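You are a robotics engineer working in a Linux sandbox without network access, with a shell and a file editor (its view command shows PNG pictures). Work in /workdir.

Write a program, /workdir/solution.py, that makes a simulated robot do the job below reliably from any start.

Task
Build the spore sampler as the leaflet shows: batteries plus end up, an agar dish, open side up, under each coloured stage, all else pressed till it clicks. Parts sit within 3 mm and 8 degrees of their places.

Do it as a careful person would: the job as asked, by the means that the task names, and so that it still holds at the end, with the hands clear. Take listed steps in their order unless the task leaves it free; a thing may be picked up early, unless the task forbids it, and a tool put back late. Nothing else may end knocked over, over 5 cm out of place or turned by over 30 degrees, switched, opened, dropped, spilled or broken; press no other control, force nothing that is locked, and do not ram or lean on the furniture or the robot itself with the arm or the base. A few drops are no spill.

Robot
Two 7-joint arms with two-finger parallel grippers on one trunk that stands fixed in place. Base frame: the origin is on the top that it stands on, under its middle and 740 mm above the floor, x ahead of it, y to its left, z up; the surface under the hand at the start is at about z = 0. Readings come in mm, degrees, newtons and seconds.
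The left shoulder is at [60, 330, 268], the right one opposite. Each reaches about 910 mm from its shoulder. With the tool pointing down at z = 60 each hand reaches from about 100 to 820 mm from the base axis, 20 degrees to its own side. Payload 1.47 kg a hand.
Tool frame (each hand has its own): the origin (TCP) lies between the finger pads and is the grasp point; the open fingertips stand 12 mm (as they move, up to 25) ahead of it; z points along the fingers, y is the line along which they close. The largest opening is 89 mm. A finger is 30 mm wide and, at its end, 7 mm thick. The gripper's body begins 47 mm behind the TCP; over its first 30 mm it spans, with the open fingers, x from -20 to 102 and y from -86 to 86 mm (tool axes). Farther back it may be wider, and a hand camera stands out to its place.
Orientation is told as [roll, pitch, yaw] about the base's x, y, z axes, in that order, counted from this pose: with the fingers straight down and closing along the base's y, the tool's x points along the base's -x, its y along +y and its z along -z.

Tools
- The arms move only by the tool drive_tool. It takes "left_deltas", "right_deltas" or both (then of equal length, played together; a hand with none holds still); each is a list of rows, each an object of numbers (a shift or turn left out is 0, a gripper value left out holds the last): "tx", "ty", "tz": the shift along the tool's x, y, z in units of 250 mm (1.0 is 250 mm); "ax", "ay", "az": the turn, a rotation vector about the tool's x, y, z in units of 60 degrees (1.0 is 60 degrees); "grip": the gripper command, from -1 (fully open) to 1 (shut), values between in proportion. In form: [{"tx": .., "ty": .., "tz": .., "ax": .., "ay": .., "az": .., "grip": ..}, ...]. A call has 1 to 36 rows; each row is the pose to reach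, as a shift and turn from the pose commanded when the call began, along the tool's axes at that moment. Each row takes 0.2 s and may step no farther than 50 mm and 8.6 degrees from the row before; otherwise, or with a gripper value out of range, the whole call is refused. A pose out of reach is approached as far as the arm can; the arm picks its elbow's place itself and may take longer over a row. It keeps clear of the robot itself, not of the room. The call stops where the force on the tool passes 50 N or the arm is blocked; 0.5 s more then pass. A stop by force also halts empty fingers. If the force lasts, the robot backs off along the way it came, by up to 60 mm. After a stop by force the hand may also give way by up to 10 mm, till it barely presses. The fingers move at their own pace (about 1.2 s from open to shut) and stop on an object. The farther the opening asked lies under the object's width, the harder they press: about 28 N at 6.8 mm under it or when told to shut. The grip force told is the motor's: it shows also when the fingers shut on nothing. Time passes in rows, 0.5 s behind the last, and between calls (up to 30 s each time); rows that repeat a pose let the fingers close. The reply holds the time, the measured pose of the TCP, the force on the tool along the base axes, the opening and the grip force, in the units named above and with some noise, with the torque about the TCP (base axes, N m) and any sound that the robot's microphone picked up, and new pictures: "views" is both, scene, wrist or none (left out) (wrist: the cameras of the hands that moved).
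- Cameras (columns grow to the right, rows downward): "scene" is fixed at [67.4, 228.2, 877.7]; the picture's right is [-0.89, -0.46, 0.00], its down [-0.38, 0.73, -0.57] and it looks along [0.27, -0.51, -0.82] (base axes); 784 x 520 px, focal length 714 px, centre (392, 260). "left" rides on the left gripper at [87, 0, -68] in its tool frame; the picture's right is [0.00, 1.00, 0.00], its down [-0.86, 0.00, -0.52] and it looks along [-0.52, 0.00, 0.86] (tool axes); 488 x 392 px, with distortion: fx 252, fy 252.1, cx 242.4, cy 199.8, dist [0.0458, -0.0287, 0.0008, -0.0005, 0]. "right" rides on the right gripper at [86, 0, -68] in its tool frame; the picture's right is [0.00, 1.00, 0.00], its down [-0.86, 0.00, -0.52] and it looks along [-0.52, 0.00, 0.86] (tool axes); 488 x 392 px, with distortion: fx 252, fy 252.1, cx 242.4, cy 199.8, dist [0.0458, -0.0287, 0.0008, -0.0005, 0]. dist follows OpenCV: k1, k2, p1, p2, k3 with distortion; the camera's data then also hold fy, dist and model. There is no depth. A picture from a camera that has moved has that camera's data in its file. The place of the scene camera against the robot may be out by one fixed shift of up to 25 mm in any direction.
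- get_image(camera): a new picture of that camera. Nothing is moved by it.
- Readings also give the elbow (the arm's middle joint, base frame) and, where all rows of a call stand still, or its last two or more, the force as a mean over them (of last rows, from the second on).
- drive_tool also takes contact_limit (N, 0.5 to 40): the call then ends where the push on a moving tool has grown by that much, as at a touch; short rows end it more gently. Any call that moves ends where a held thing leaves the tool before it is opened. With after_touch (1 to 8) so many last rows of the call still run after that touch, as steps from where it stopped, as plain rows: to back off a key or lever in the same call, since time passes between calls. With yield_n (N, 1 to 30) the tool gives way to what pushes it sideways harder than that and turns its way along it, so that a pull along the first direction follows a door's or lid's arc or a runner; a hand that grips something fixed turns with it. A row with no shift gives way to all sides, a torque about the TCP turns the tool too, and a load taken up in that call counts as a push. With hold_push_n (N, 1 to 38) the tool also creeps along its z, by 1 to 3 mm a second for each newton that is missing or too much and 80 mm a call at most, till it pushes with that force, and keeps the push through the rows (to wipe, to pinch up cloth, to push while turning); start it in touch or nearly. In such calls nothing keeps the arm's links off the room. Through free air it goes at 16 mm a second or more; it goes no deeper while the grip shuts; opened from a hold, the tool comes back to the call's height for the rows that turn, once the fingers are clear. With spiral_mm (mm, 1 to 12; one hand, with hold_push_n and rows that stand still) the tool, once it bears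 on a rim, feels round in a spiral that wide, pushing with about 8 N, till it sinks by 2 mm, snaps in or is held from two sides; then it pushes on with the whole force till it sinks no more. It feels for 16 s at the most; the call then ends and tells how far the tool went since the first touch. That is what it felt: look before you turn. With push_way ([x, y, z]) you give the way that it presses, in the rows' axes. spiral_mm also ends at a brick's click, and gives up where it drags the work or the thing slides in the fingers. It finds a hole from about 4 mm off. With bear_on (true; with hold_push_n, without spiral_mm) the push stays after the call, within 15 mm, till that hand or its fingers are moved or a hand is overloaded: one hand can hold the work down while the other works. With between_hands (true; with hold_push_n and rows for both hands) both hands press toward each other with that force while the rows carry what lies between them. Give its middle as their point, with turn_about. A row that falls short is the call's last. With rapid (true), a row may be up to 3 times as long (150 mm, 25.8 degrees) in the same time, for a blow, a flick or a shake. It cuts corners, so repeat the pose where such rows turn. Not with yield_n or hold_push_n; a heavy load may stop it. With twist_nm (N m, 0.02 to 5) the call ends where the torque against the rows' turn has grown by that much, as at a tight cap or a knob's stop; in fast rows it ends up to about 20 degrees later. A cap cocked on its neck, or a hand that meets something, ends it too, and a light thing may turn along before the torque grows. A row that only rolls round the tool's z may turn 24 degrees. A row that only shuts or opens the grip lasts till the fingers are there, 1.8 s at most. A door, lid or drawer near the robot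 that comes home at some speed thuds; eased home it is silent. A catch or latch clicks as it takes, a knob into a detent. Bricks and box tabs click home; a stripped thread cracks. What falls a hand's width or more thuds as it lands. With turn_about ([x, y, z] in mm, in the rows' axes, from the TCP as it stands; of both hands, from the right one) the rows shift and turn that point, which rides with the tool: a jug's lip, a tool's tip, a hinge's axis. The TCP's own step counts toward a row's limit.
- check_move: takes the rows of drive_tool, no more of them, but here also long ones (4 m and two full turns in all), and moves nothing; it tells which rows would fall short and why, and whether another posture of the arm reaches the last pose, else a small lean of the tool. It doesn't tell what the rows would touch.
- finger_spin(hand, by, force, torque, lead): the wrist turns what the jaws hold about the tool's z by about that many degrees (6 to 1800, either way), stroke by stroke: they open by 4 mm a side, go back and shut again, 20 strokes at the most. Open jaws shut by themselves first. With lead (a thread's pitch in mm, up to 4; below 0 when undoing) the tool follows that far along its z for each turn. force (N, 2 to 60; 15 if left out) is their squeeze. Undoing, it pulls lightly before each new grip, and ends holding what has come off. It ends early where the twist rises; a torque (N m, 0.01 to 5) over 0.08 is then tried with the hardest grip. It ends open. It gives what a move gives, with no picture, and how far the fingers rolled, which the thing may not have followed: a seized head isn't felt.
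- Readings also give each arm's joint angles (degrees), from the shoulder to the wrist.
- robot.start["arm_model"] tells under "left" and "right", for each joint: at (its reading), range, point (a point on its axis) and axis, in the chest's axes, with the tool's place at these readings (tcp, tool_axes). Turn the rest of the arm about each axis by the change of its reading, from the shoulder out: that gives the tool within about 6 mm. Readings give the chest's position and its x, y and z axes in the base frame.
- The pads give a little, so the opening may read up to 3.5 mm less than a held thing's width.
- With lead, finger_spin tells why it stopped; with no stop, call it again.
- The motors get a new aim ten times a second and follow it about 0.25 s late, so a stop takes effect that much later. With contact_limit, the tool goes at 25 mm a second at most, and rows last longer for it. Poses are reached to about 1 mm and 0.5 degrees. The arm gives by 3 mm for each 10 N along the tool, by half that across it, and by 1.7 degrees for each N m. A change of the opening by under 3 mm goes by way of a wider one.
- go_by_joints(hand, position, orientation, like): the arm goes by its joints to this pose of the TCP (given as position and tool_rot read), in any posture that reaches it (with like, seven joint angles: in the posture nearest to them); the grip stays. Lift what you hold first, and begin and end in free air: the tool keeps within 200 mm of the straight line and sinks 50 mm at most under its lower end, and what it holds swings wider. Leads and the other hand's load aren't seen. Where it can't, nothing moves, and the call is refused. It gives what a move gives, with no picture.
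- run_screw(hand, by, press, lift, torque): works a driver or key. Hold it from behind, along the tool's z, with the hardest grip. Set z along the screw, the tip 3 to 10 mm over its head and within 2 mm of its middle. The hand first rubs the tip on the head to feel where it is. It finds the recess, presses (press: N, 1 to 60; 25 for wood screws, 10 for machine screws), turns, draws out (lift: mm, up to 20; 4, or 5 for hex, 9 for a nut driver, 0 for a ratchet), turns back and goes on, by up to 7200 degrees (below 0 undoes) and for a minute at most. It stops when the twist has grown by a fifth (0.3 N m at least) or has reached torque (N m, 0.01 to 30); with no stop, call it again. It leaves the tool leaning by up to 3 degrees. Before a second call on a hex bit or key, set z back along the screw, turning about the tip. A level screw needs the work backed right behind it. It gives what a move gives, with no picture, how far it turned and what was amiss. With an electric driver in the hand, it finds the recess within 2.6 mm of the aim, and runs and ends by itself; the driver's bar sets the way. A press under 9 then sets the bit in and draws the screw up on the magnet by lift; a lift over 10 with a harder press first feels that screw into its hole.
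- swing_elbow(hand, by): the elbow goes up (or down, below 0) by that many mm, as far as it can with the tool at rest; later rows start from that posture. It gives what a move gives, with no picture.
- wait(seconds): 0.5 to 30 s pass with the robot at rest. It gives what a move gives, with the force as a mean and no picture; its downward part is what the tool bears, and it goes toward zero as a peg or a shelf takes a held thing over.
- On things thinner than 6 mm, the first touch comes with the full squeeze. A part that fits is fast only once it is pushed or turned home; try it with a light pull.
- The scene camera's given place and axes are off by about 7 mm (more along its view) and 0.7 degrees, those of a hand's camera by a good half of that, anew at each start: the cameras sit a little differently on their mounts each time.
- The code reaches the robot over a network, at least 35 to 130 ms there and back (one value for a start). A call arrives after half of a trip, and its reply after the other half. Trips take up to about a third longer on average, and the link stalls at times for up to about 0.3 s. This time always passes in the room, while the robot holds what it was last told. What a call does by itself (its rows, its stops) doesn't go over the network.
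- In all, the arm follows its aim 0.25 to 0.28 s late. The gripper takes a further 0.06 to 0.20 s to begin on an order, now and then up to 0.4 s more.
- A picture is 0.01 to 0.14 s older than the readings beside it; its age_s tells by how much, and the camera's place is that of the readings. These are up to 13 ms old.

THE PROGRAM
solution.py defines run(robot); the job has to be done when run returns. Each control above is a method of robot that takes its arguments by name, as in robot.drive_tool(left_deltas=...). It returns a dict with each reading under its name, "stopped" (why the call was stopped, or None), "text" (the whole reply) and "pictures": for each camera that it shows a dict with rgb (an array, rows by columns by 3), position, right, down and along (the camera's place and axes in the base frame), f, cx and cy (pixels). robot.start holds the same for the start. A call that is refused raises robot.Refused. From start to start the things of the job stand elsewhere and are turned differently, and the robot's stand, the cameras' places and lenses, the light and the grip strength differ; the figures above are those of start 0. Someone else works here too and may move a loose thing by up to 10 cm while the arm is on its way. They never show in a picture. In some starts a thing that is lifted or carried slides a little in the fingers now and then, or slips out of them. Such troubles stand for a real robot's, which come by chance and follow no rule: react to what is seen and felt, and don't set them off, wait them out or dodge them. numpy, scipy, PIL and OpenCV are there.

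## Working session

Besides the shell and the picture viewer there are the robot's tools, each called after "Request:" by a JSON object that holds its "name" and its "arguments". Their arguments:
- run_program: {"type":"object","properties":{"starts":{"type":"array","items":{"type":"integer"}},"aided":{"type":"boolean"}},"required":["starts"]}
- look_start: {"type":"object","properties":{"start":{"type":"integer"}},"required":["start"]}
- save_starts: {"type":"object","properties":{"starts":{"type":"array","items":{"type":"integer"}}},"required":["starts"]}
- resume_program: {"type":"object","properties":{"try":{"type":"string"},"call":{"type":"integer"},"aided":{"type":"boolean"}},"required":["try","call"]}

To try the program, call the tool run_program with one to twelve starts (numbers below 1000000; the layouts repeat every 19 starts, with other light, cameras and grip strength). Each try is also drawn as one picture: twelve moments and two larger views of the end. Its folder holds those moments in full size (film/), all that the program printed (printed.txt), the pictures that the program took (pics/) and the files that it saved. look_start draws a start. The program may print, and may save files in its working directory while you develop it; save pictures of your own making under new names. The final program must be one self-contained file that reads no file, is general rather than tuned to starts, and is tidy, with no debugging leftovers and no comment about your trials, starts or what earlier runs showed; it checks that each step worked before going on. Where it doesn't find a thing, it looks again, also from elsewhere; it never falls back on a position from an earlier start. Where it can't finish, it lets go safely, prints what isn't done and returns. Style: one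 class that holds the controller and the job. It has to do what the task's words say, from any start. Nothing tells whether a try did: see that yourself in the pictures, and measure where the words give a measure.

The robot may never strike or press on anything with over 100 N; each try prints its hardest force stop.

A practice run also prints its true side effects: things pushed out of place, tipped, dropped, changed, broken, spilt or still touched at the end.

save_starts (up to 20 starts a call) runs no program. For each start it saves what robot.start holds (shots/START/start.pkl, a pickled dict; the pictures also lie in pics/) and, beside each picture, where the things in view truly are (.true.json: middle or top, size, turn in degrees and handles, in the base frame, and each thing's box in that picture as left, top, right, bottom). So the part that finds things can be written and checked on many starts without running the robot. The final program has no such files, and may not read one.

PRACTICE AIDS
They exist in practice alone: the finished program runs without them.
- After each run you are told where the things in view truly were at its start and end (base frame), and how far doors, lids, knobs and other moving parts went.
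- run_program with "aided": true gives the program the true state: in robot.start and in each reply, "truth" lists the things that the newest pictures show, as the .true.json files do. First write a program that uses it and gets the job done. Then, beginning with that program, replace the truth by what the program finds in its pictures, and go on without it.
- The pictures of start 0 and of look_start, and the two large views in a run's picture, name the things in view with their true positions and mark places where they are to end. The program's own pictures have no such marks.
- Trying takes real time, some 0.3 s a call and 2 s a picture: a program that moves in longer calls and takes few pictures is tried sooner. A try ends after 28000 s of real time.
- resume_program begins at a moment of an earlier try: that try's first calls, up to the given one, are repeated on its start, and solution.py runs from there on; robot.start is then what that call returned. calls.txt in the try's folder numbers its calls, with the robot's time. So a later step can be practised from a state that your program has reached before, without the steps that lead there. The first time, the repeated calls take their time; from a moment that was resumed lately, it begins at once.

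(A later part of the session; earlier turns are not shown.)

```bash
cd /workdir && cat src/20_motion.py src/30_vision.py
```

```text
class SporeSampler:
    """The controller and the job."""

    def __init__(self, robot):
        self.robot = robot
        self.state = robot.start
        self.chest = np.array(robot.start["chest position"], float)
        self.arms = {hand: self.arm_model(hand) for hand in HANDS}
        self.parked = {hand: self.arm_blocks(hand, self.inverse(hand, *park_pose(hand))[0]) for hand in HANDS}
        self.aim = {hand: self.pose(hand) for hand in HANDS}
        self.mount = {hand: np.zeros(6) for hand in HANDS}
        self.held = dict.fromkeys(HANDS)
        self.clicks = self.unclicked = 0
        self.fixtures = np.vstack([block(*row) for row in STAND])
        self.cloths = self.fixtures[:0]
        self.board = self.base = self.seat = None
        self.parts, self.failures, self.phantoms, self.doubted = [], [], [], []
        self.active = None

    # ------------------------------------------------------------------ kinematics
    def arm_model(self, hand):
        """The arm's joints in the base frame, with all of them at zero."""
        model = self.robot.start["arm_model"][hand]
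        points = np.array(model["point"] + [model["tcp"]], float) + self.chest
        axes = np.vstack([unit(model["axis"]), model["tool_axes"]])
        for i, reading in enumerate(model["at"]):
            back = turn(axes[i], -reading)
            points[i + 1:] = points[i] + (points[i + 1:] - points[i]) @ back.T
            axes[i + 1:] = axes[i + 1:] @ back.T
        return Record(shoulder=points[0], links=np.diff(points, axis=0), axes=axes[:7],
                      tool=axes[7:].T, limits=np.array(model["range"], float))

    def forward(self, hand, q):
        """Joint points (the TCP last), joint axes and tool axes for rows of angles."""
        arm = self.arms[hand]
        axes, points = [], [np.tile(arm.shoulder, (len(q), 1))]
        frame = np.tile(np.eye(3), (len(q), 1, 1))
        for i in range(7):
            axes.append(frame @ arm.axes[i])
            frame = frame @ turn(arm.axes[i], q[:, i])
            points.append(points[-1] + frame @ arm.links[i])
        return np.stack(points, 1), np.stack(axes, 1), frame @ arm.tool

    def inverse(self, hand, positions, axes):
        """Elbow-up joint angles for tool poses, and how far each keeps from a limit."""
        arm = self.arms[hand]
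        positions, axes = np.reshape(positions, (-1, 3)), np.reshape(axes, (-1, 3, 3))
        out = positions - 200 * axes[:, :, 2] - arm.shoulder
        bearing = np.degrees(np.arctan2(out[:, 1], out[:, 0]))
        yaw = np.degrees(np.arctan2(-axes[:, 0, 1], axes[:, 1, 1]))
        q = np.tile([0.0, 0, 0, 110, 0, 70, 0], (len(out), 1))
        q[:, 0], q[:, 6] = bearing * arm.axes[0, 2], (bearing - yaw + 180) * arm.axes[6, 2]
        moved = [0, 1, 3, 4, 5, 6]
        for _ in range(16):
            points, joints, tool = self.forward(hand, q)
            miss = np.hstack([positions - points[:, 7], 200 * np.radians(turn_between(tool, axes))])
            if np.abs(miss).max() < 0.1:
                break
            j = np.dstack([np.cross(joints, points[:, 7:] - points[:, :7]), 200 * joints])[:, moved]
            step = np.linalg.solve(j @ j.transpose(0, 2, 1) + 60 * np.eye(6), j @ miss[..., None])
            step = np.degrees(step[..., 0])
            q[:, moved] += step * np.minimum(1, 25 / np.abs(step).max(1, keepdims=True).clip(1e-9))
        q[:, [0, 4, 6]] = (q[:, [0, 4, 6]] + 180) % 360 - 180
        room = np.minimum(q - arm.limits[:, 0], arm.limits[:, 1] - q).min(1)
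        room = np.minimum(room, np.minimum(q[:, 3] - 24, np.abs(q[:, 5]) - 4))
        return q, np.where(np.abs(miss).max(1) < 0.5, room, -99)

    # ------------------------------------------------------------------ readings
    def pose(self, hand):
        axes = Rotation.from_euler("xyz", self.state[hand + "_tool_rot"], degrees=True).as_matrix()
        return np.array(self.state[hand + "_position"], float), axes @ TOOL_DOWN

    def joints(self, hand):
        return np.array(self.state[hand + "_joint angles"], float)

    def opening(self, hand):
        return self.state[hand + "_gripper_width"]

    def force(self, hand):
        return np.array(self.state[hand + "_wrist_force"], float)

    def load(self, hand):
        """The force on the tool and the torque on it in N mm, read at rest."""
        self.take(self.robot.wait(seconds=1))
        return np.array([self.force(hand), 1000 * np.array(self.state[hand + "_torque"])])

    def listen(self, reply):
        """Keep count of the joints that are yet to click, or have come undone."""
        heard = str(reply.get("heard"))
        self.clicks += heard.count("snap")
        self.unclicked = max(self.unclicked + heard.count("pop") - heard.count("snap"), 0)
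        return reply

    def take(self, reply):
        self.state = self.listen(reply)
        return reply["stopped"]

    # ------------------------------------------------------------------ moves
    def drive(self, hand, position, axes=None, pace=40.0, opening=None, rest=0, **options):
        """A straight move of the tool, pace mm to a row. Returns why it stopped, if it did."""
        start, frame = self.aim[hand]
        axes = frame if axes is None else axes
        shift, twist = (position - start) @ frame, turn_between(frame, axes) @ frame
        count = int(np.ceil(max(np.linalg.norm(shift) / pace, np.linalg.norm(twist) / 7, 1)))
        count = min(count, 36 - rest)
        rows = []
        for i in [*range(1, count + 1)] + [count] * rest:
            values = np.r_[shift / 250, twist / 60] * i / count
            rows.append(dict(zip(("tx", "ty", "tz", "ax", "ay", "az"), values.tolist())))
            if opening is not None:
                rows[-1]["grip"] = float(np.clip(1 - 2 * opening / FULL_OPENING, -1, 1))
        stopped = self.take(self.robot.drive_tool(**{hand + "_deltas": rows}, **options))
        short = np.linalg.norm(self.pose(hand)[0] - position) > 12
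        self.aim[hand] = self.pose(hand) if stopped or short else (np.array(position, float), axes)
        return stopped or ("fell short" if short else None)

    def shift(self, hand, by, **options):
        return self.drive(hand, self.aim[hand][0] + by, **options)

    def set_opening(self, hand, opening):
        """Move the fingers. The tool is aimed at where it is, so that it stays there."""
        return self.drive(hand, self.pose(hand)[0], opening=opening)

    def rise(self, hand, level):
        """Lift the empty hand to this height, also if it first loses touch with something."""
        goal = np.r_[self.aim[hand][0][:2], level]
        if self.drive(hand, goal, pace=15):
            self.drive(hand, goal, pace=15)

    def step(self, hand, position, axes):
        """A short move by the joints, which strays less to the side than rows do."""
        return self.go(hand, position, axes, self.joints(hand))

    def go(self, hand, position, axes, q):
        """A straight move of the joints. Returns why it failed, if it did.

        It is made in legs that bow so little that the arm picks no way of its own.
        """
        a, between, b = self.forward(hand, np.linspace(self.joints(hand), q, 3))[0][:, 7]
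        bow = between - (a + b) / 2
        legs = 1 + int(np.sqrt(max(np.linalg.norm(bow) / 150, -bow[2] / 35)))
        stops = np.linspace(self.joints(hand), q, legs + 1)[1:]
        points, _, frames = self.forward(hand, stops)
        points[-1, 7], frames[-1] = position, axes
        for point, frame, like in zip(points[:, 7], frames, stops):
            angles = Rotation.from_matrix(frame @ TOOL_DOWN).as_euler("xyz", degrees=True)
            try:
                stopped = self.take(self.robot.go_by_joints(
                    hand=hand, position=point.tolist(), orientation=angles.tolist(), like=like.tolist()))
            except self.robot.Refused as refusal:
                return str(refusal)
            self.aim[hand] = self.pose(hand) if stopped else (point, frame)
            if stopped:
                return stopped
        return None

    # ------------------------------------------------------------------ pictures
    def view_of(self, hand, picture):
        """A picture freed of distortion, with the state of the hand that took it."""
        lens = np.array([[picture["f"], 0, picture["cx"]],
                         [0, picture.get("fy", picture["f"]), picture["cy"]], [0, 0, 1]], float)
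        rgb = np.asarray(picture["rgb"], np.uint8)
        maps = cv2.initUndistortRectifyMap(lens, np.array(picture.get("dist", [0] * 5), float),
                                           None, lens, rgb.shape[1::-1], cv2.CV_32FC1)
        u, _, v = np.linalg.svd(np.array([picture[k] for k in ("right", "down", "along")], float).T)
        held = self.held[hand] and self.in_room(hand)
        return Record(rgb=cv2.remap(rgb, *maps, cv2.INTER_CUBIC, borderMode=cv2.BORDER_REPLICATE),
                      lens=lens, place=np.array(picture["position"], float), axes=u @ v, hand=hand,
                      tool=self.pose(hand), opening=self.opening(hand), held=held, layers={})

    def snap(self, hand):
        return self.view_of(hand, self.listen(self.robot.get_image(camera=hand))["pictures"][hand])

    def camera(self, view):
        mount = self.mount[view.hand]
        return view.place + view.axes @ mount[:3], view.axes @ spin(mount[3:])

    def project(self, view, points):
        """Pixels and depths of points."""
        eye, axes = self.camera(view)
        p = (points - eye) @ (view.lens @ axes.T).T
        return p[..., :2] / np.maximum(p[..., 2:], 1), p[..., 2]

    def layer(self, view, name):
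        """A map of the picture: where it is free of the hand, its edges, or one colour."""
        if name not in view.layers:
            make = dict(free=self.free_map, edges=self.edge_map, contours=self.contours).get(name)
            view.layers[name] = make(view) if make else self.colour_map(view, name)
        return view.layers[name]

    def free_map(self, view):
        free = np.zeros(view.rgb.shape[:2], np.uint8)
        free[7:-7, 7:-7] = 1
        position, axes = view.tool
        lumps = [position + box @ axes.T for box in finger_boxes(view.opening)]
        if view.held:
            lumps.append(view.held.place + view.held.shape.hull @ view.held.axes.T)
        for lump in lumps:
            hull = cv2.convexHull(self.project(view, lump)[0].clip(-3000, 3000).astype(np.int32))
            cv2.fillConvexPoly(free, hull, 0)
            cv2.polylines(free, [hull], True, 0, 8 if self.mount[view.hand].any() else 36)
        return free

    @staticmethod
    def edge_map(view):
        """Each pixel's edge direction at twice its angle, longer for a clearer edge."""
        image = cv2.GaussianBlur(np.sqrt(view.rgb.astype(np.float32) + 10) * 20, None, 0.7)
        gx, gy = (cv2.Sobel(image, -1, i, 1 - i, scale=0.125) for i in (1, 0))
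        xx, yy, xy = (cv2.transform(p, np.ones((1, 3))) for p in (gx * gx, gy * gy, gx * gy))
        return cv2.GaussianBlur(np.dstack([xx - yy, 2 * xy]) / (xx + yy + 30)[..., None], None, 0.7)

    def contours(self, view):
        """The pixels on sharp edges, and for each a pixel farther along its edge."""
        image = cv2.GaussianBlur((np.sqrt(view.rgb + 10.0) * 15.5).astype(np.uint8), None, 0.7)
        rows, columns = np.nonzero(cv2.Canny(image, 12, 24, L2gradient=True) & self.layer(view, "free"))
        across = np.arctan2(*self.layer(view, "edges")[rows, columns, ::-1].T) / 2
        pixels = np.c_[columns, rows, np.ones(len(rows))]
        return np.stack([pixels, pixels + np.c_[-np.sin(across), np.cos(across), 0 * across]])

    def colour_map(self, view, name):
        if name == "busy":
            return (np.linalg.norm(self.layer(view, "edges"), axis=2) > 0.4).astype(np.uint8)
        if name.startswith("near "):
            return cv2.dilate(self.layer(view, name[5:]), np.ones((11, 11)))
        if "hsv" not in view.layers:
            view.layers["hsv"] = cv2.split(cv2.cvtColor(view.rgb, cv2.COLOR_RGB2HSV_FULL))
        hue, saturation, value = view.layers["hsv"]
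        middle_hue, tolerance, *limits = COLOURS[name]
        near = np.abs((np.arange(256) * 360 / 256 - middle_hue + 180) % 360 - 180) <= tolerance
        least_s, most_s, least_v, most_v = (int(255 * limit) for limit in limits)
        return (near[hue] & (saturation >= least_s) & (saturation <= most_s)
                & (value >= least_v) & (value <= most_v)).astype(np.uint8)

    @staticmethod
    def pick(image, pixels):
        """The map's values at these pixels; those of its border for pixels beyond it."""
        at = (pixels + 0.5).astype(int)
        return image[at[..., 1].clip(0, image.shape[0] - 1), at[..., 0].clip(0, image.shape[1] - 1)]

    # ------------------------------------------------------------------ edge fitting
    def in_sight(self, view, thing, points, grazing, screens=None):
        """Which points of a thing, given in its own axes, neither it nor a screen hides."""
        rays = unit((self.camera(view)[0] - thing.place) @ thing.axes - points)
        steps = np.array([1.5, 3, 5, 8, 12, 17, 23, 30, 40, 55])
        depth = thing.shape.distance(points[:, None] + rays[:, None] * steps[:, None])
        seen = (depth > np.minimum(grazing * steps, 1) - 0.4).all(1)
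        if screens is not None and len(screens):
            probes = points[seen, None] + rays[seen, None] * np.arange(4, 200, 14)[:, None]
            seen[seen] = gaps(thing.place + probes @ thing.axes.T, screens).min(1) > 0
        return seen

    def edges_seen(self, view, thing, screens=None):
        """The edges that a thing shows in a view: points, pixels and normals in the picture."""
        eye = (self.camera(view)[0] - thing.place) @ thing.axes
        rims = [thing.shape.edges[:0]]
        for (r0, z0), (r1, z1) in thing.shape.walls:
            cosine = (r0 + (r1 - r0) / (z1 - z0) * (eye[2] - z0)) / (np.hypot(*eye[:2]) + 1e-9)
            for side in (-1, 1) if abs(cosine) < 0.95 else ():
                a = np.arctan2(eye[1], eye[0]) + side * np.arccos(cosine)
                out = np.array([np.cos(a), np.sin(a), 0])
                rims.append(stroke(r0 * out + z0 * UP, r1 * out + z1 * UP))
        edges = np.vstack([thing.shape.edges, *rims])
        grazing = np.where(np.arange(len(edges)) < len(thing.shape.edges), 0.06, 0)[:, None]
        edges = edges[self.in_sight(view, thing, edges[:, :3], grazing, screens)]
        points = thing.place + edges[:, :3] @ thing.axes.T
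        pixels, depth = self.project(view, points)
        ahead = self.project(view, points + edges[:, 3:] @ thing.axes.T)[0] - pixels
        good = (np.linalg.norm(ahead, axis=1) * depth > 0.35 * view.lens[0, 0]) & (depth > 20)
        return points[good], pixels[good], unit(ahead[good, ::-1] * (1, -1))

    @staticmethod
    def edge_offsets(view, pixels, normals, reach):
        """How far along its normal the clearest near edge lies from each pixel, and its weight."""
        steps = np.arange(-reach - 1.5, reach + 1.6, 0.5)
        across = pixels[:, None] + steps[:, None] * normals[:, None]
        strip = sum(cv2.remap(view.rgb, (across + side * normals[:, None, ::-1] * (1, -1))
                              .astype(np.float32), None, cv2.INTER_CUBIC).astype(np.float32)
                    for side in (-1, 0, 1)) / 3
        slope = np.sqrt(((strip[:, 2:] - strip[:, :-2]) ** 2).mean(2))
        before, here, after = slope[:, :-2], slope[:, 1:-1], slope[:, 2:]
        merit = (here >= before) * (here > after) * np.sqrt(here)
        merit *= np.exp(-(steps[2:-2] / reach) ** 2)
        at = np.arange(len(pixels)), merit.argmax(1)
        bend = np.minimum(before[at] - 2 * here[at] + after[at], -1e-6)
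        offsets = steps[2:-2][at[1]] + np.clip(0.25 * (before[at] - after[at]) / bend, -0.3, 0.3)
        return offsets, (merit[at] > 0) * np.clip(here[at] / 8 - 0.3, 0, 1)

    def fit(self, thing, views, slack, reaches=(4, 3, 2, 1.5), frame=np.eye(3), calibrate=False):
        """A copy of the thing, moved till its edges lie on those of the pictures.

        slack tells how far it may be off along and about the frame's axes. With
        calibrate, the mount of the camera that took the views is fitted as well.
        """
        thing = Record(**vars(thing))
        screens = self.screens(thing)
        stiffness = 1 / np.r_[slack, [6, 6, 6, 1, 1, 1] if calibrate else []].clip(1e-3) ** 2
        moved = np.r_[np.zeros(6), self.mount[views[0].hand] if calibrate else []]
        for reach in reaches:
            rows, offsets, weights = [np.zeros((0, len(moved)))], [[]], [[]]
            pivot = middle(thing)
            for view in views:
                points, pixels, normals = self.edges_seen(view, thing, screens)
                usable = self.usable(view, thing, pixels)
                if not usable.any():
                    continue
                points, pixels, normals = points[usable], pixels[usable], normals[usable]
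                eye, axes = self.camera(view)
                pull = np.c_[normals, -(normals * pixels).sum(1)] @ view.lens @ axes.T
                pull /= ((points - eye) @ axes[:, 2])[:, None]
                columns = [pull @ frame, np.radians(np.cross(points - pivot, pull)) @ frame]
                if calibrate:
                    columns += [-pull @ axes, -np.radians(np.cross(points - eye, pull)) @ axes]
                offset, weight = self.edge_offsets(view, pixels, normals, reach)
                rows, offsets, weights = rows + [np.hstack(columns)], offsets + [offset], weights + [weight]
            rows, offsets, weights = np.vstack(rows), np.hstack(offsets), np.hstack(weights)
            step, misses = np.zeros(len(moved)), 0.3 * offsets
            for _ in range(4):
                weighted = rows.T * weights / (1 + (3.5 * misses / reach) ** 2)
                step = np.linalg.solve(weighted @ rows + np.diag(stiffness),
                                       weighted @ offsets - stiffness * moved)
                misses = offsets - rows @ step
            moved += step
            twist = spin(frame @ step[3:6])
            thing.place = pivot + frame @ step[:3] + twist @ (thing.place - pivot)
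            thing.axes = twist @ thing.axes
            if calibrate:
                self.mount[views[0].hand] = moved[6:].copy()
        thing.match = (weights * (np.abs(misses) < 0.7)).sum() / max(len(misses), 20)
        return thing

    def usable(self, view, thing, pixels):
        """Which of a thing's pixels lie in the picture, and not behind the hand."""
        if thing.hand == view.hand:
            return ((pixels > 7) & (pixels < np.array(view.rgb.shape[1::-1]) - 8)).all(-1)
        return self.pick(self.layer(view, "free"), pixels) > 0
```

```bash
cd /workdir && cat src/35_find.py src/40_plan.py
```

```text
    # ------------------------------------------------------------------ finding things
    def screens(self, thing):
        """The blocks of the other things near one, which may hide it."""
        near = [blocks_of(other) for other in [self.base, *self.parts]
                if other and other.tag is not thing.tag and not thing.hand
                and np.linalg.norm((other.place - thing.place)[:2]) < 150]
        return grown(np.vstack(near), -1) if near else None

    def overhead(self, views, colour, level):
        """Maps of one level: the share of the views that show the colour there, and their count."""
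        total = 0
        for view in views:
            eye, axes = self.camera(view)
            cells = np.c_[CELL * np.eye(3)[:, :2], np.r_[MAP_CORNER, level] - eye]
            free = self.layer(view, "free")
            both = cv2.warpPerspective(
                np.dstack([self.layer(view, colour) & free, free]), view.lens @ axes.T @ cells,
                MAP_SIZE, flags=cv2.WARP_INVERSE_MAP | cv2.INTER_NEAREST)
            near = cv2.circle(np.zeros(both.shape[:2], np.uint8), cell_of(eye), int(RANGE / CELL), 1, -1)
            total = total + both * near[..., None]
        shown, count = cv2.split(total.astype(np.float32))
        return shown / (count + 0.3), count

    def votes(self, views, level, distance):
        """A map of one level: how much edge lies at this distance round each spot, facing it."""
        total = np.zeros(MAP_SIZE[::-1], np.float32)
        for view in views:
            eye, axes = self.camera(view)
            rays = self.layer(view, "contours") @ np.linalg.inv(view.lens).T @ axes.T
            here, ahead = rays[..., :2] * (level - eye[2]) / np.minimum(rays[..., 2:], -1e-3)
            near = np.hypot(*here.T) < RANGE
            here, along = here[near] + eye[:2], (ahead - here)[near]
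            for side in (-distance, distance):
                at = np.array(cell_of(here + unit(along[:, ::-1]) * (side, -side)))
                inside = ((at >= 0) & (at < np.c_[list(MAP_SIZE)])).all(0)
                np.add.at(total, tuple(at[::-1, inside]), np.hypot(*along[inside].T).clip(0, 2.5))
        return cv2.GaussianBlur(total, None, 0.9)

    def spots(self, views, colour, level, radii):
        """The likeliest places of an outline of these half sizes, with this colour within."""
        share, seen = self.overhead(views, colour, level)
        votes = {radius: self.votes(views, level, radius) for radius in radii}
        merit = np.sqrt(votes[radii[0]] * votes[radii[1]]) / (seen + 1.5)
        merit -= cv2.GaussianBlur(merit, None, 4)
        merit *= 0.1 + cv2.GaussianBlur(share, None, 0.5 * min(radii) / CELL)
        peaks = (merit == cv2.dilate(merit, np.ones((9, 9)))) & (merit > 0)
        return MAP_SPOTS[peaks][np.argsort(-merit[peaks])[:200]]

    @staticmethod
    def clear_of(spots, level, blocks):
        return spots[gaps(np.c_[spots, np.full(len(spots), level)], blocks) > 3]

    def best_views(self, views, point, count):
        """The nearest views that show the point."""
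        seen = [(self.project(view, point), view) for view in views]
        seen = [(depth * (1 + (np.linalg.norm(pixel - view.lens[:2, 2]) / 260) ** 4), i)
                for i, ((pixel, depth), view) in enumerate(seen)
                if depth > 50 and self.pick(self.layer(view, "free"), pixel)]
        return [views[i] for _, i in sorted(seen)[:count]]

    def likeness(self, thing, views, shifts=np.zeros((1, 3))):
        """How well the pictures show the thing's edges and colours, for each shift of it."""
        sums = np.zeros((4, len(shifts)))
        screens = self.screens(thing)
        for view in views:
            points, _, normals = self.edges_seen(view, thing, screens)
            doubled = np.c_[normals[:, 0] ** 2 - normals[:, 1] ** 2, 2 * normals.prod(1)]
            at = self.project(view, points + shifts[:, None])[0]
            usable = self.usable(view, thing, at)
            agreement = (self.pick(self.layer(view, "edges"), at) * doubled).sum(-1)
            sums[:2] += (agreement * usable).sum(1), usable.sum(1)
            for colour, points in thing.shape.paint.items():
                points = points[self.in_sight(view, thing, points, 0.15, screens)]
                at = self.project(view, thing.place + points @ thing.axes.T + shifts[:, None])[0]
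                usable = self.usable(view, thing, at)
                sums[2:] += (self.pick(self.layer(view, colour), at) * usable).sum(1), usable.sum(1)
        likeness = sums[0] / (sums[1] + 10) * (sums[2] + 2) / (sums[3] + 4)
        return likeness, likeness * np.sqrt(sums[1]) * (1 if thing.axes[2, 2] > 0.7 else 0.87)

    @staticmethod
    def stances(shape):
        """The ways that a thing may be turned where it rests: upright, upside down, lying, leaning."""
        def ways(lean, step, axis=(0, 1, 0), end=360):
            return list(turn(UP, np.arange(0, end, step)) @ turn(axis, lean))

        if shape is BASE:
            return [ways(0, 4)]
        if not shape.radius:
            upright = ways(0, 9, end=180) + ways(14, 12) + ways(10, 12, (1, 0, 0))
            return [upright, [axes @ turn((1, 0, 0), 180) for axes in upright],
                    ways(90, 9, end=180) + ways(90, 9, (1, 0, 0), 180)]
        return [ways(0, 360) + ways(18, 60), ways(180, 360) + ways(160, 60),
                ways(90, 15) + ways(123, 20) * (shape is SHAPES["cone"]),
                ways(38, 30) + ways(62, 24) + ways(138, 30)]

    def search(self, shape, spot, views, floor, thorough=False):
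        """The best account of the pictures by a thing of this shape near the spot."""
        views = self.best_views(views, np.r_[spot[:2], floor + shape.height / 2], 1 if shape is BASE else 4)
        shifts = patch(*[np.arange(-12, 13, 3)] * 2, 0)
        slack = [9, 9, 15, 0, 0, 5] if shape is BASE else [4, 4, 3, 8, 8, 8]
        best = None
        for rank, stances in enumerate(self.stances(shape) if views else ()):
            if rank > 1 and (not thorough or best.likeness > SURE and best.match > 0.55):
                break
            guesses = []
            for axes in stances:
                place = spot[:2] - axes[:2, 2] * shape.height / 2
                guess = thing_at(shape, np.r_[place, floor - (shape.hull @ axes[2]).min()], axes)
                evidence = self.likeness(guess, views, shifts)[1]
                guess.place += shifts[evidence.argmax()]
                guesses.append((evidence.max(), guess))
            for _, guess in sorted(guesses, key=lambda pair: -pair[0])[:2 if rank == 1 else 3]:
                found = self.judged(self.fit(guess, views, slack, (5, 3, 2, 1.5)), views)
                best = found if not best or found.merit > best.merit else best
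        return best

    def judged(self, thing, views):
        """A fitted thing, with its likeness and its merit against other accounts of the same pictures."""
        thing.likeness, evidence = (score[0] for score in self.likeness(thing, views))
        thing.merit = evidence * thing.match
        return thing

    def ground(self, point):
        """The height of what a loose thing at this point would rest on."""
        under = [blocks_of(thing)[0] for thing in (self.board, self.base) if thing]
        return max([row[6] for row in under if gaps(np.r_[point[:2], row[6]], row[None]) <= 0.01] + [0])

    def taken(self, shape):
        """Where a missing part of this shape can't be."""
        known = [part for part in self.parts if not part.seated or part.shape is shape]
        return np.vstack([self.fixtures, *map(blocks_of, known)])

    def find_base(self, views):
        """The base, sought by its steel ring."""
        colour, level, *radii = BASE.sign
        for spot in self.clear_of(self.spots(views, colour, level + 7, radii), 5, self.fixtures)[:12]:
            base = self.search(BASE, spot, views, 0)
            if base and base.likeness > 0.5:
                return base
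        return None

    def find_fixtures(self, views):
        """Map the board with its block, the leaflet behind it and the cloths."""
        wood = self.overhead(views, "wood", 9)[0]
        inner, outer = (cv2.blur(wood, (int(340 / CELL) + k, int(634 / CELL) + k)) for k in (0, 10))
        at = np.unravel_index((inner - 0.9 * outer).argmax(), wood.shape)
        self.board = self.fit(thing_at(BOARD, np.r_[MAP_SPOTS[at], 0], np.eye(3)), views,
                              [20, 20, 0, 0, 0, 3], (12, 8, 4, 2))
        place, axes = self.board.place, self.board.axes
        leaflet = thing_at(LEAFLET, place + axes @ (173.5, 0, 8), axes @ turn((0, 1, 0), 30.6))
        shifts = patch(np.arange(-6, 19, 3), np.arange(-150, 151, 3), 0)
        leaflet.place += shifts[self.likeness(leaflet, views, shifts)[1].argmax()]
        leaflet = self.fit(leaflet, views, [5, 5, 0, 0, 0, 3], (8, 5, 3, 2))
        yaw = np.degrees(np.arctan2(-leaflet.axes[0, 1], leaflet.axes[1, 1]))
        x, y, _ = leaflet.place + turn(UP, yaw) @ (-3, 0, 0)
        self.fixtures = np.vstack([
            *[block(*row) for row in STAND], block(x + 90, y, 90, 210, 2, 0, 268, yaw, 0.59),
            block(*(place + axes @ (-98, -10, 0))[:2], 19, 19, 0, 0, 26)])
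        cloth = cv2.blur(self.overhead(views, "dyed", 25)[0], (5, 5)) > 0.45
        depth = cv2.distanceTransform(cloth.astype(np.uint8), cv2.DIST_L2, 3) * CELL
        cores = (depth > 42) & (gaps(np.dstack([MAP_SPOTS, depth * 0 + 25]), self.fixtures) > 0)
        cores[np.arange(len(cores)) % 5 > 0] = cores[:, np.arange(cores.shape[1]) % 5 > 0] = False
        self.cloths = np.vstack([self.fixtures[:0], *[
            block(*spot, 0, 0, r - 4, 0, 55) for spot, r in zip(MAP_SPOTS[cores], depth[cores])]])

    def missing(self):
        """How many parts of each kind are at no known place."""
        known = self.parts + [part for part in self.held.values() if part]
        return COUNTS - Counter(kind for kind in SHAPES for part in known if part.shape is SHAPES[kind])

    def leads(self, kind, views, effort):
        """Spots where a missing part of this kind may be, each with the height that it would rest at."""
        shape, count = SHAPES[kind], self.missing()[kind] + effort
        colour, level, *radii = shape.sign
        lying = next(iter(shape.paint)), shape.radius or radii[0], (shape.radius or radii[1], shape.height / 2)
        taken, deck = self.taken(shape), self.base.place[2] + BASE.height
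        leads = []
        for colour, level, radii in [(colour, level, radii), lying][:effort]:
            spots = self.spots(views, colour, level + 4.5, radii)
            spots = self.clear_of(spots, 10, np.vstack([taken, blocks_of(self.base)]))
            leads += [(spot, self.ground(spot)) for spot in spots[:count]]
            if self.seat is not None:
                spots = self.clear_of(self.spots(views, colour, deck + level, radii), deck + 5, taken)
                leads += [(spot, deck) for spot in spots[:count] if self.ground(spot) > deck - 1]
        return leads + ([] if self.seat is None else [(self.seat, self.seat[2])])

    def find_parts(self, views):
        """Add the missing parts, as far as the pictures show them."""
        for effort in (1, 3) if views else ():
            for kind, wanted in self.missing().items():
                shape, found = SHAPES[kind], []
                for spot, floor in self.leads(kind, views, effort):
                    if sum(part.likeness > SURE + 0.1 * (effort > 1) for part in found) < wanted:
                        part = self.search(shape, spot, views, floor, effort > 1)
                        if part and lowest(part) > floor - 4 - BOARD.height * (floor == BOARD.height):
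                            found.append(part)
                for part in sorted(found, key=lambda part: -part.likeness):
                    sure = part.likeness > SURE and part.match > SURE and tilt(part) < 25
                    likely = effort > 1 and min(part.likeness, part.match) > 0.3
                    refuted = part.likeness < 0.55 and among(part, self.phantoms)
                    free = gaps(middle(part), self.taken(shape)) > 3
                    if kind in self.missing() and (sure or likely) and free and not refuted:
                        self.parts.append(self.settled(part))

    def settled(self, part):
        """The part, set level on the ground if it is nearly so."""
        ground, rims = self.ground(part.place), part.place + part.shape.hull @ part.axes.T
        astride = len({self.ground(point) for point in rims[::max(1, len(rims) // 30)]}) > 1
        if tilt(part) < (4 if astride else 12) and abs(part.place[2] - ground) < 5:
            return changed(part, place=np.r_[middle(part)[:2], ground], axes=turn(UP, heading(part.axes[:, 0])))
        if part.shape.radius:
            return changed(part, axes=turn(UP, heading(part.axes[:, 2])) @ turn((0, 1, 0), tilt(part)))
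        return part

    def forget(self, part):
        self.parts = [other for other in self.parts if other.tag is not part.tag]

    def remember(self, part):
        self.forget(part)
        self.parts.append(part)

    # ------------------------------------------------------------------ planning
    def in_room(self, hand):
        """The part in a hand, as it lies in the room."""
        return from_axes(self.held[hand], *self.pose(hand))

    def body(self, hand, q, openings, load=None):
        """Balls that enclose the hand, its load, the wrist and the forearm, for rows of joint angles."""
        points, _, axes = self.forward(hand, q)
        balls = np.vstack([hand_balls(opening) for opening in openings])
        if load:
            hull = load.place + load.shape.hull[::max(1, len(load.shape.hull) // 40)] @ load.axes.T
            balls = np.vstack([balls, np.c_[hull, np.zeros(len(hull))]])
        arm = [np.linspace(points[:, 3], points[:, 5], 6, axis=1), points[:, 6:7]]
        centres = points[:, 7:] + balls[:, :3] @ axes.transpose(0, 2, 1)
        return np.hstack([centres, *arm]), np.r_[balls[:, 3], [50] * 7]

    def arm_blocks(self, hand, q):
        """The room that the robot keeps free round its columns, and round this arm at these angles."""
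        points, joints, _ = self.forward(hand, q)
        shoulder, elbow, inward = points[0, 0], points[0, 2], -SIDE[hand] * joints[0, 1]
        upper = np.linspace(shoulder, elbow, 4)[1:] + 75 * inward
        return np.vstack([
            *[block(*arm.shoulder[:2], 0, 0, 72, 0, 320) for arm in self.arms.values()],
            *[block(arm.shoulder[0] + 10, arm.shoulder[1], 0, 0, 75, 0, 80) for arm in self.arms.values()],
            block(*(shoulder + 57 * inward)[:2], 21, 0, 55, 180, 346, heading(inward)),
            *[block(x, y, 0, 0, 62, z - 62, z + 62)
              for x, y, z in np.vstack([upper, self.body(hand, q, [0])[0][0, -11:]])]])

    def surroundings(self, without=None):
        """All that a hand must keep off; loose parts with a margin."""
        things = [thing for thing in [self.base, *self.parts]
                  if thing and not (without and thing.tag is without.tag)]
        return np.vstack([self.fixtures, *[
            grown(blocks_of(thing), 0 if thing.seated or thing is self.base else 2) for thing in things]])

    @staticmethod
    def room_for(centres, radii, blocks):
        """The gap between each ball and the nearest block, up to 40."""
        flat = centres.reshape(-1, 3)
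        low, high = flat.min(0), flat.max(0)
        size = np.hypot(blocks[:, 2], blocks[:, 3]) + blocks[:, 4] + blocks[:, 8] * blocks[:, 6] + 95
        near = (np.abs(blocks[:, :2] - (low + high)[:2] / 2) < (high - low)[:2] / 2 + size[:, None]).all(1)
        return np.minimum(gaps(centres, blocks[near]) - radii, 40)

    def ways(self, hand, hold, target, openings, least=0.5):
        """The tool poses at which a part held so lies as the target does, the best first."""
        turns = np.arange(0, 360, (15 if tilt(target) < 3 else 7.5) if target.shape.radius else 180)
        axes = target.axes @ turn(UP, turns) @ hold.axes.T
        positions = target.place - axes @ hold.place
        balls = np.vstack([hand_balls(opening) for opening in openings])
        centres, radii = positions[:, None] + balls[:, :3] @ axes.transpose(0, 2, 1), balls[:, 3]
        room = self.room_for(centres, radii, self.surroundings(target)) - 3 * (radii > 10)
        floor = np.minimum(self.room_for(centres, radii, blocks_of(self.board)), centres[..., 2] - radii).min(1)
        cost = ((4 / (np.maximum(room, 0) + 2) ** 2).sum(1) + angle(axes[:, :, 2], -UP) / 10 + 2 * (floor < 1.2)
                + np.maximum(6 - self.room_for(centres, radii, self.cloths).min(1), 0) / 2)
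        good = (axes[:, 2, 2] < 0) & (room.min(1) > least) & (floor > least)
        if not good.any():
            return []
        positions, axes, cost = positions[good], axes[good], cost[good]
        q, limits = self.inverse(hand, np.vstack([positions, positions + HOVER * UP]), np.vstack([axes, axes]))
        centres, radii = self.body(hand, q, openings[-1:])
        arm = np.minimum(self.room_for(centres, radii, self.parked[OTHER[hand]]).min(1),
                         self.room_for(centres[:, -7:], radii[-7:], self.surroundings(target)).min(1) - 8)
        limits, arm = limits.reshape(2, -1).min(0), arm.reshape(2, -1).min(0)
        cost += (np.maximum(25 - limits, 0) / 5 + np.maximum(12 - arm, 0) ** 2 / 25
                 + np.abs(q[:len(axes), 6] - self.joints(hand)[6]) / 200)
        for other, position, frame in self.failures:
            alike = (other == hand) & (np.linalg.norm(positions - position, axis=1) < 15)
            cost += alike * (angle(axes[:, :, 2], frame[:, 2]) < 12) * 3
            limits[alike & (np.linalg.norm(turn_between(axes, frame), axis=1) < 25)] = 0
        return [Record(cost=cost[i], position=positions[i], axes=axes[i])
                for i in np.argsort(cost) if limits[i] > 1 and arm[i] > -3]

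    @staticmethod
    def holds(part, leans):
        """The ways to have a part between the fingers, in the tool's axes."""
        shape, lying = part.shape, abs(tilt(part) - 90) < 45
        leans = sorted({(sign * lean, aside) for lean, aside in leans for sign in (1, -1)})
        for (rank, (width, low, high)), (lean, aside) in product(enumerate(shape.grips), leans):
            tool = tool_axes(0 if rank else 90, lean)
            sine, cosine = np.abs(tool[2, ::2])
            depth = 4 * sine ** 4
            start = low + (15 - aside) * sine + depth * cosine
            touch = np.array([-aside * np.sign(tool[2, 0]), 0, fingertip(width) - depth])
            for level in np.arange(start, high - 3.99, 2.5)[:2 if 3 < tilt(part) < 45 else 1]:
                cost = 4 * rank + abs(lean) / 10 + max(0, 8 + level - high) + level - start - min(aside, 0) / 2
                hold = changed(part, place=touch - tool.T @ (level * UP), axes=tool.T, width=width, cost=cost)
                yield hold
                if tilt(part) > 100 and width > 1.9 * shape.radius:
                    axes = tool.T @ turn((1, 0, 0), 180)
                    yield changed(hold, place=touch - axes @ ((high - level) * UP), axes=axes)
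        if lying and shape.height > 3 * shape.radius > 0:
            for aside, depth, axes in product((0, -9, 9), (5, 1, -2), turn((1, 0, 0), np.array([-90, 90]))):
                place = (aside, 0, fingertip(shape.height) - depth) - axes[:, 2] * shape.height / 2
                yield changed(part, place=place, axes=axes, width=shape.height, cost=17 + abs(aside) / 5 - depth)

    def grips(self, part, leans=LEANS, least=0.5):
        """The ways that either hand can take the part where it lies, the best first."""
        grips = []
        for hold, hand in product(self.holds(part, leans), HANDS):
            for spare in 12, 7:
                ways = self.ways(hand, hold, part, (hold.width + 3 * part.seated, hold.width + spare), least)
                if ways:
                    cost = hold.cost + ways[0].cost + 2 * (hand != self.active) + 3 * (spare < 12)
                    grips.append(Record(cost=cost, hand=hand, hold=hold, opening=hold.width + spare, way=ways[0]))
                    break
        return sorted(grips, key=lambda grip: grip.cost)

    def plan_move(self, grips, targets):
        """The best of these grips with which the part can be put at one of the targets."""
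        best = None
        for grip in grips:
            width = grip.hold.width
            for target in targets if not best or grip.cost < best.cost else ():
                puts = self.ways(grip.hand, grip.hold, target, (width, width + RELEASE))
                if puts and (not best or grip.cost + puts[0].cost < best.cost):
                    best = changed(grip, cost=grip.cost + puts[0].cost, target=target)
                if puts:
                    break
        return best

    def is_free(self, hand, position, axes):
        """Whether the arm can stand at this pose, well clear of everything."""
        q, limits = self.inverse(hand, position, axes)
        centres, radii = self.body(hand, q, [self.opening(hand)], self.held[hand])
        blocks = np.vstack([self.surroundings(), self.parked[OTHER[hand]]])
        return (limits[0] > 2 and (centres[..., 2] - radii).min() > CRUISE - 8
                and self.room_for(centres, radii, blocks).min() > 20)

    def path_is_clear(self, hand, stops):
        """Whether the arm keeps clear while its joints go straight through these stops."""
        q = np.vstack([np.linspace(a, b, 2 + int((np.abs(b - a) / (2, 2, 3, 3, 6, 6, 12)).max()))
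                       for a, b in zip(stops, stops[1:])])
        centres, radii = self.body(hand, q, [self.opening(hand)], self.held[hand])
        other = self.arm_blocks(OTHER[hand], self.joints(OTHER[hand])[None])
        room = np.min([self.room_for(centres, radii, self.surroundings()), centres[..., 2] - radii - CRUISE + 15,
                       self.room_for(centres, radii, other) + 10], axis=(0, 2))
        return room.min() >= min(15, min(room[0], room[-1]) - 1) and room.min() > 5

    def exit_from(self, hand, pose, level, inward):
        """Stops that lead from a pose up to a level: straight up, or up and toward the shoulder."""
        point, axes = pose
        high = np.r_[point[:2], max(point[2], level)]
        if not inward:
            return [(high, axes)]
        out = (point - self.arms[hand].shoulder) * (1, 1, 0)
        return [(np.minimum(high, point + 30 * UP), axes), (high - out + 400 * unit(out), axes)]

    def travel(self, hand, position, axes):
        """Bring the tool to a pose in free air: up, across and down. Tells whether it got there."""
        tries = 0
        for leave, arrive, level in product((False, True), (False, True), range(100, 440, 40)):
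            start = self.aim[hand]
            stops = (self.exit_from(hand, start, level, leave)
                     + self.exit_from(hand, (position, axes), level, arrive)[::-1])
            q, limits = self.inverse(hand, *zip(*stops))
            lift = stops[0][0][2] > start[0][2]
            if not lift:
                q[0], limits[0] = self.joints(hand), 9
            if tries > 2 * (leave + arrive) or limits.min() < 0 or not self.path_is_clear(hand, q):
                continue
            stopped = (lift and self.drive(hand, stops[0][0])
                       or any(self.go(hand, *stop, angles) for stop, angles in zip(stops[1:], q[1:]))
                       or stops[-1][0][2] > position[2] and self.drive(hand, position))
            if not stopped or self.held[hand] and not self.in_fingers(hand):
                return not stopped
            tries += 1
        return False
```

```bash
cd /workdir && cat src/50_look.py
```

```text
    # ------------------------------------------------------------------ looking round
    def park(self, hand):
        return self.travel(hand, *park_pose(hand))

    def use(self, hand):
        """Make way for this hand: the other one goes to its own side."""
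        if self.active != hand:
            self.park(OTHER[hand])
            self.active = hand

    def look(self, hand, point, stands):
        """A list of one picture of the point, from the first stand (yaw, pitch, distance) in reach."""
        for yaw, pitch, distance in stands:
            axes = tool_axes(yaw, pitch)
            position = point - axes @ (CAMERA_PLACE + distance * CAMERA_AXIS)
            if self.is_free(hand, position, axes) and self.travel(hand, position, axes):
                return [self.snap(hand)]
        return []

    def look_round(self, hand, point, distance, count):
        """Pictures of a point from several sides."""
        self.use(hand)
        bearing = heading(point - self.arms[hand].shoulder)
        views = []
        for yaw, pitch in sorted(ROUND[:count], reverse=bool(self.joints(hand)[6] < 0)):
            views += self.look(hand, point, [(bearing + 180 + yaw, pitch + lean, distance + more)
                                             for more in (0, 60, 120) for lean in (0, 20, -15, 35)])
        return views

    def scan(self, hand, offset=0):
        """Pictures of this hand's side of the table, from above."""
        self.use(hand)
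        ys = np.arange(500, -101, -200) if hand == "left" else np.arange(-700, -299, 200)
        stands = [(SIDE[hand] * yaw, CAMERA_PITCH, 350) for yaw in (0, -20, 20, 45)]
        return [view for x, row in ((230, ys), (470, ys[::-1])) for y in row
                for view in self.look(hand, np.array([x - offset / 2, y + offset, 0]), stands)]

    def survey(self):
        """Find the base, calibrate the cameras on it, and map the table."""
        for hand in HANDS:
            self.drive(hand, np.r_[self.pose(hand)[0][:2], 360])
        views = []
        for offset in 0, 100, -60:
            views += self.scan("left", offset) + self.scan("right", offset)
            self.base = self.find_base(views)
            if self.base:
                break
        else:
            return False
        self.find_fixtures(views)
        for hand in HANDS[::-1]:
            views += self.look_round(hand, self.base.place + 46 * UP, 200, 6)
            own = [view for view in views if view.hand == hand]
            self.base = self.fit(self.base, own, [20, 20, 3, 0.1, 0.1, 10],
                                 (14, 10, 8, 6, 4, 3, 2, 1.5, 1.5), calibrate=True)
        for view in views:
            view.layers = {}
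        self.find_fixtures(views)
        self.find_parts(views)
        for part in self.parts:
            part.inspected = tilt(part) < 1
        return True

    def shown(self, thing, view):
        """How many points of a thing's edges the picture should show."""
        return self.usable(view, thing, self.edges_seen(view, thing, self.screens(thing))[1]).sum()

    def gone(self, part, views):
        """Whether the pictures show the whole place of a part, and no such part there."""
        views = [view for view in self.best_views(views, middle(part), 2)
                 if np.linalg.norm(self.camera(view)[0] - part.place) < 420
                 and self.shown(part, view) > max(30, 0.85 * len(self.edges_seen(view, part)[0]))]
        shifts = patch(*[np.arange(-3, 3.1, 1.5)] * 2, 0)
        return bool(views) and max(self.likeness(part, [view], shifts)[0].max() for view in views) < 0.15

    def take_stock(self, views):
        """Strike off the parts that have left their places, and find the missing ones."""
        self.parts = [part for part in self.parts if part.seated or not self.gone(part, views)]
        known = len(self.parts)
        self.find_parts(views)
        return self.parts[known:]

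    def seek(self, point):
        """Look round a point for the missing parts, and over the whole table if they aren't there."""
        point = np.r_[point[:2], 20]
        near = [hand for hand in HANDS if np.linalg.norm(point - self.arms[hand].shoulder) < 680]
        hand = self.active if self.active in near else HANDS[int(point[1] < 0)]
        for part in self.take_stock(self.look_round(hand, point, 240, 4)):
            part.inspected = np.linalg.norm(part.place - point) < 80
        for offset in 0, 100:
            if self.missing():
                self.take_stock(self.scan(self.active, offset) + self.scan(OTHER[self.active], offset))

    def lose(self, part):
        self.forget(part)
        self.seek(middle(part))

    # ------------------------------------------------------------------ close looks
    def sight(self, thing, view, slack):
        """The thing where one picture shows it, not far from where it was."""
        return self.judged(self.fit(thing, [view], slack, (7, 5, 3, 2, 1.5)), [view])

    def confirm(self, part, view):
        """The part that the hand is over, unless it or a neighbour has been moved."""
        seen = self.sight(part, view, [4, 4, 0, 0, 0, 4])
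        moved = [other for other in self.parts if not other.seated and other.tag is not part.tag
                 and np.linalg.norm(other.place - part.place) < 200 and not among(other, self.doubted)
                 and self.gone(other, [view])]
        self.doubted += moved
        if seen.likeness < (0.25 if seen.match < 0.45 else 0.12):
            self.phantoms.append(part)
            moved.append(part)
        if moved:
            for lost in moved:
                self.forget(lost)
            self.seek(middle(moved[-1]))
            return None
        self.remember(seen)
        return seen if np.linalg.norm(seen.place - part.place) < 4 else None

    def sits(self, hand, part):
        """Whether the part is seen on its seat, from where the hand is or else from all round."""
        for again in False, True:
            views = self.look_round(hand, middle(part), 200, 3) if again else [self.snap(hand)]
            seen = self.judged(self.fit(part, views, [2, 2, 1.5, 3, 3, 3], (6, 4, 3, 2, 1.5)), views)
            if seen.likeness > 0.15 and np.linalg.norm(seen.place - part.place) < 3 and tilt(seen) < 3.8:
                return True
        return False

    def sight_grip(self, hand):
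        """Note how the part appears in the fingers before it is lifted.

        The part is set right across the line of sight only: along it, a picture tells less than is known.
        """
        view, part = self.snap(hand), self.in_room(hand)
        seen = self.fit(part, [view], GRIP_SLACK, (4, 3, 2, 1.5), view.tool[1])
        ray, off = unit(middle(part) - self.camera(view)[0]), middle(seen) - middle(part)
        self.held[hand].place += ((off - ray * (off @ ray)) @ view.tool[1]) * (1, 0, 1)
        self.held[hand].appears = in_axes(seen, *view.tool)

    def sight_held(self, hand, view):
        """Follow the part if it has slid or turned in the fingers since the last picture."""
        position, axes = view.tool
        part = self.held[hand]
        before = from_axes(part.appears, position, axes)
        shifts = patch(np.arange(-12, 12.1, 1.2), 0, np.arange(-9, 15.1, 1.2)) @ axes.T
        guesses = []
        for twist in turn(axes[:, 1], np.arange(-25, 26, 5)):
            guess = displaced(before, 0, twist)
            evidence = self.likeness(guess, [view], shifts)[1]
            guesses.append((evidence.max(), displaced(guess, shifts[evidence.argmax()])))
        outcomes = []
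        for guess in [before] + [guess for _, guess in sorted(guesses, key=lambda pair: -pair[0])[:5]]:
            seen = self.judged(self.fit(guess, [view], GRIP_SLACK, (4, 3, 2, 2, 1.5), axes), [view])
            shift, twist = (middle(seen) - middle(before)) @ axes, axes.T @ seen.axes @ part.appears.axes.T
            slid = np.linalg.norm(shift) > 1.7 or angle(seen.axes[:, 2], before.axes[:, 2]) > 2.5
            outcome = changed(displaced(part, shift, twist), appears=in_axes(seen, position, axes)) if slid else part
            outcomes.append((seen.merit * (1 if slid else 1.25), outcome))
        self.held[hand] = max(outcomes, key=lambda pair: pair[0])[1]
        view.held = self.in_room(hand)

    def sight_seat(self, view, target):
        """Measure the base, and the stage under the target. Tells whether the base was there."""
        if self.shown(self.base, view) < 60:
            return True
        base = self.sight(self.base, view, [3, 3, 0.3, 0, 0, 2])
        if base.likeness < 0.35:
            views = self.look_round(view.hand, self.base.place + BASE.height * UP, 300, 3)
            return not self.follow_base(views) and self.travel(view.hand, *view.tool)
        self.move_base(base)
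        for stage in self.stack_under(target.place)[-1:]:
            self.remember(self.sight(stage, view, [0.5, 0.5, 0.2, 0, 0, 0]))
        return True

    def follow_base(self, views):
        """Find the base anew, near where it was. Tells whether it has been moved."""
        shifts = patch(*[np.arange(-120, 121, 3)] * 2, 0)
        guesses = []
        for twist in turn(UP, np.arange(-45, 46, 3)):
            guess = changed(self.base, axes=twist @ self.base.axes)
            evidence = self.likeness(guess, self.best_views(views, guess.place, 2), shifts)[1]
            guesses.append((evidence.max(), changed(guess, place=guess.place + shifts[evidence.argmax()])))
        base = max(guesses, key=lambda pair: pair[0])[1]
        base = self.judged(self.fit(base, views, [4, 4, 2, 0, 0, 3], (7, 5, 3, 2, 1.5)), views)
        moved = np.linalg.norm(base.place - self.base.place) + angle(base.axes[:, 0], self.base.axes[:, 0])
        if base.likeness > 0.35:
            self.move_base(base)
        return base.likeness > 0.35 and moved > 4

    def move_base(self, base):
        """Take the base, and all that is built on it, to be at a new place."""
        twist = base.axes @ self.base.axes.T
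        self.parts = [changed(part, place=base.place + twist @ (part.place - self.base.place),
                              axes=twist @ part.axes) if part.seated else part for part in self.parts]
        self.base = base

    def stack_under(self, place):
        """The stages, and the cone, that sit under a place; the topmost last."""
        return sorted((part for part in self.parts if part.seated and part.shape.tiers
                       and np.linalg.norm((part.place - place)[:2]) < 10), key=lambda part: part.place[2])

    def seat_for(self, part, foot):
        """The part as it is to sit; in the stack, that is on the stage under it."""
        place = self.base.place + self.base.axes @ foot
        for stage in self.stack_under(place)[-1:]:
            place[:2] = stage.place[:2]
        return changed(part, place=place, axes=self.base.axes, seated=True, hand=None)
```

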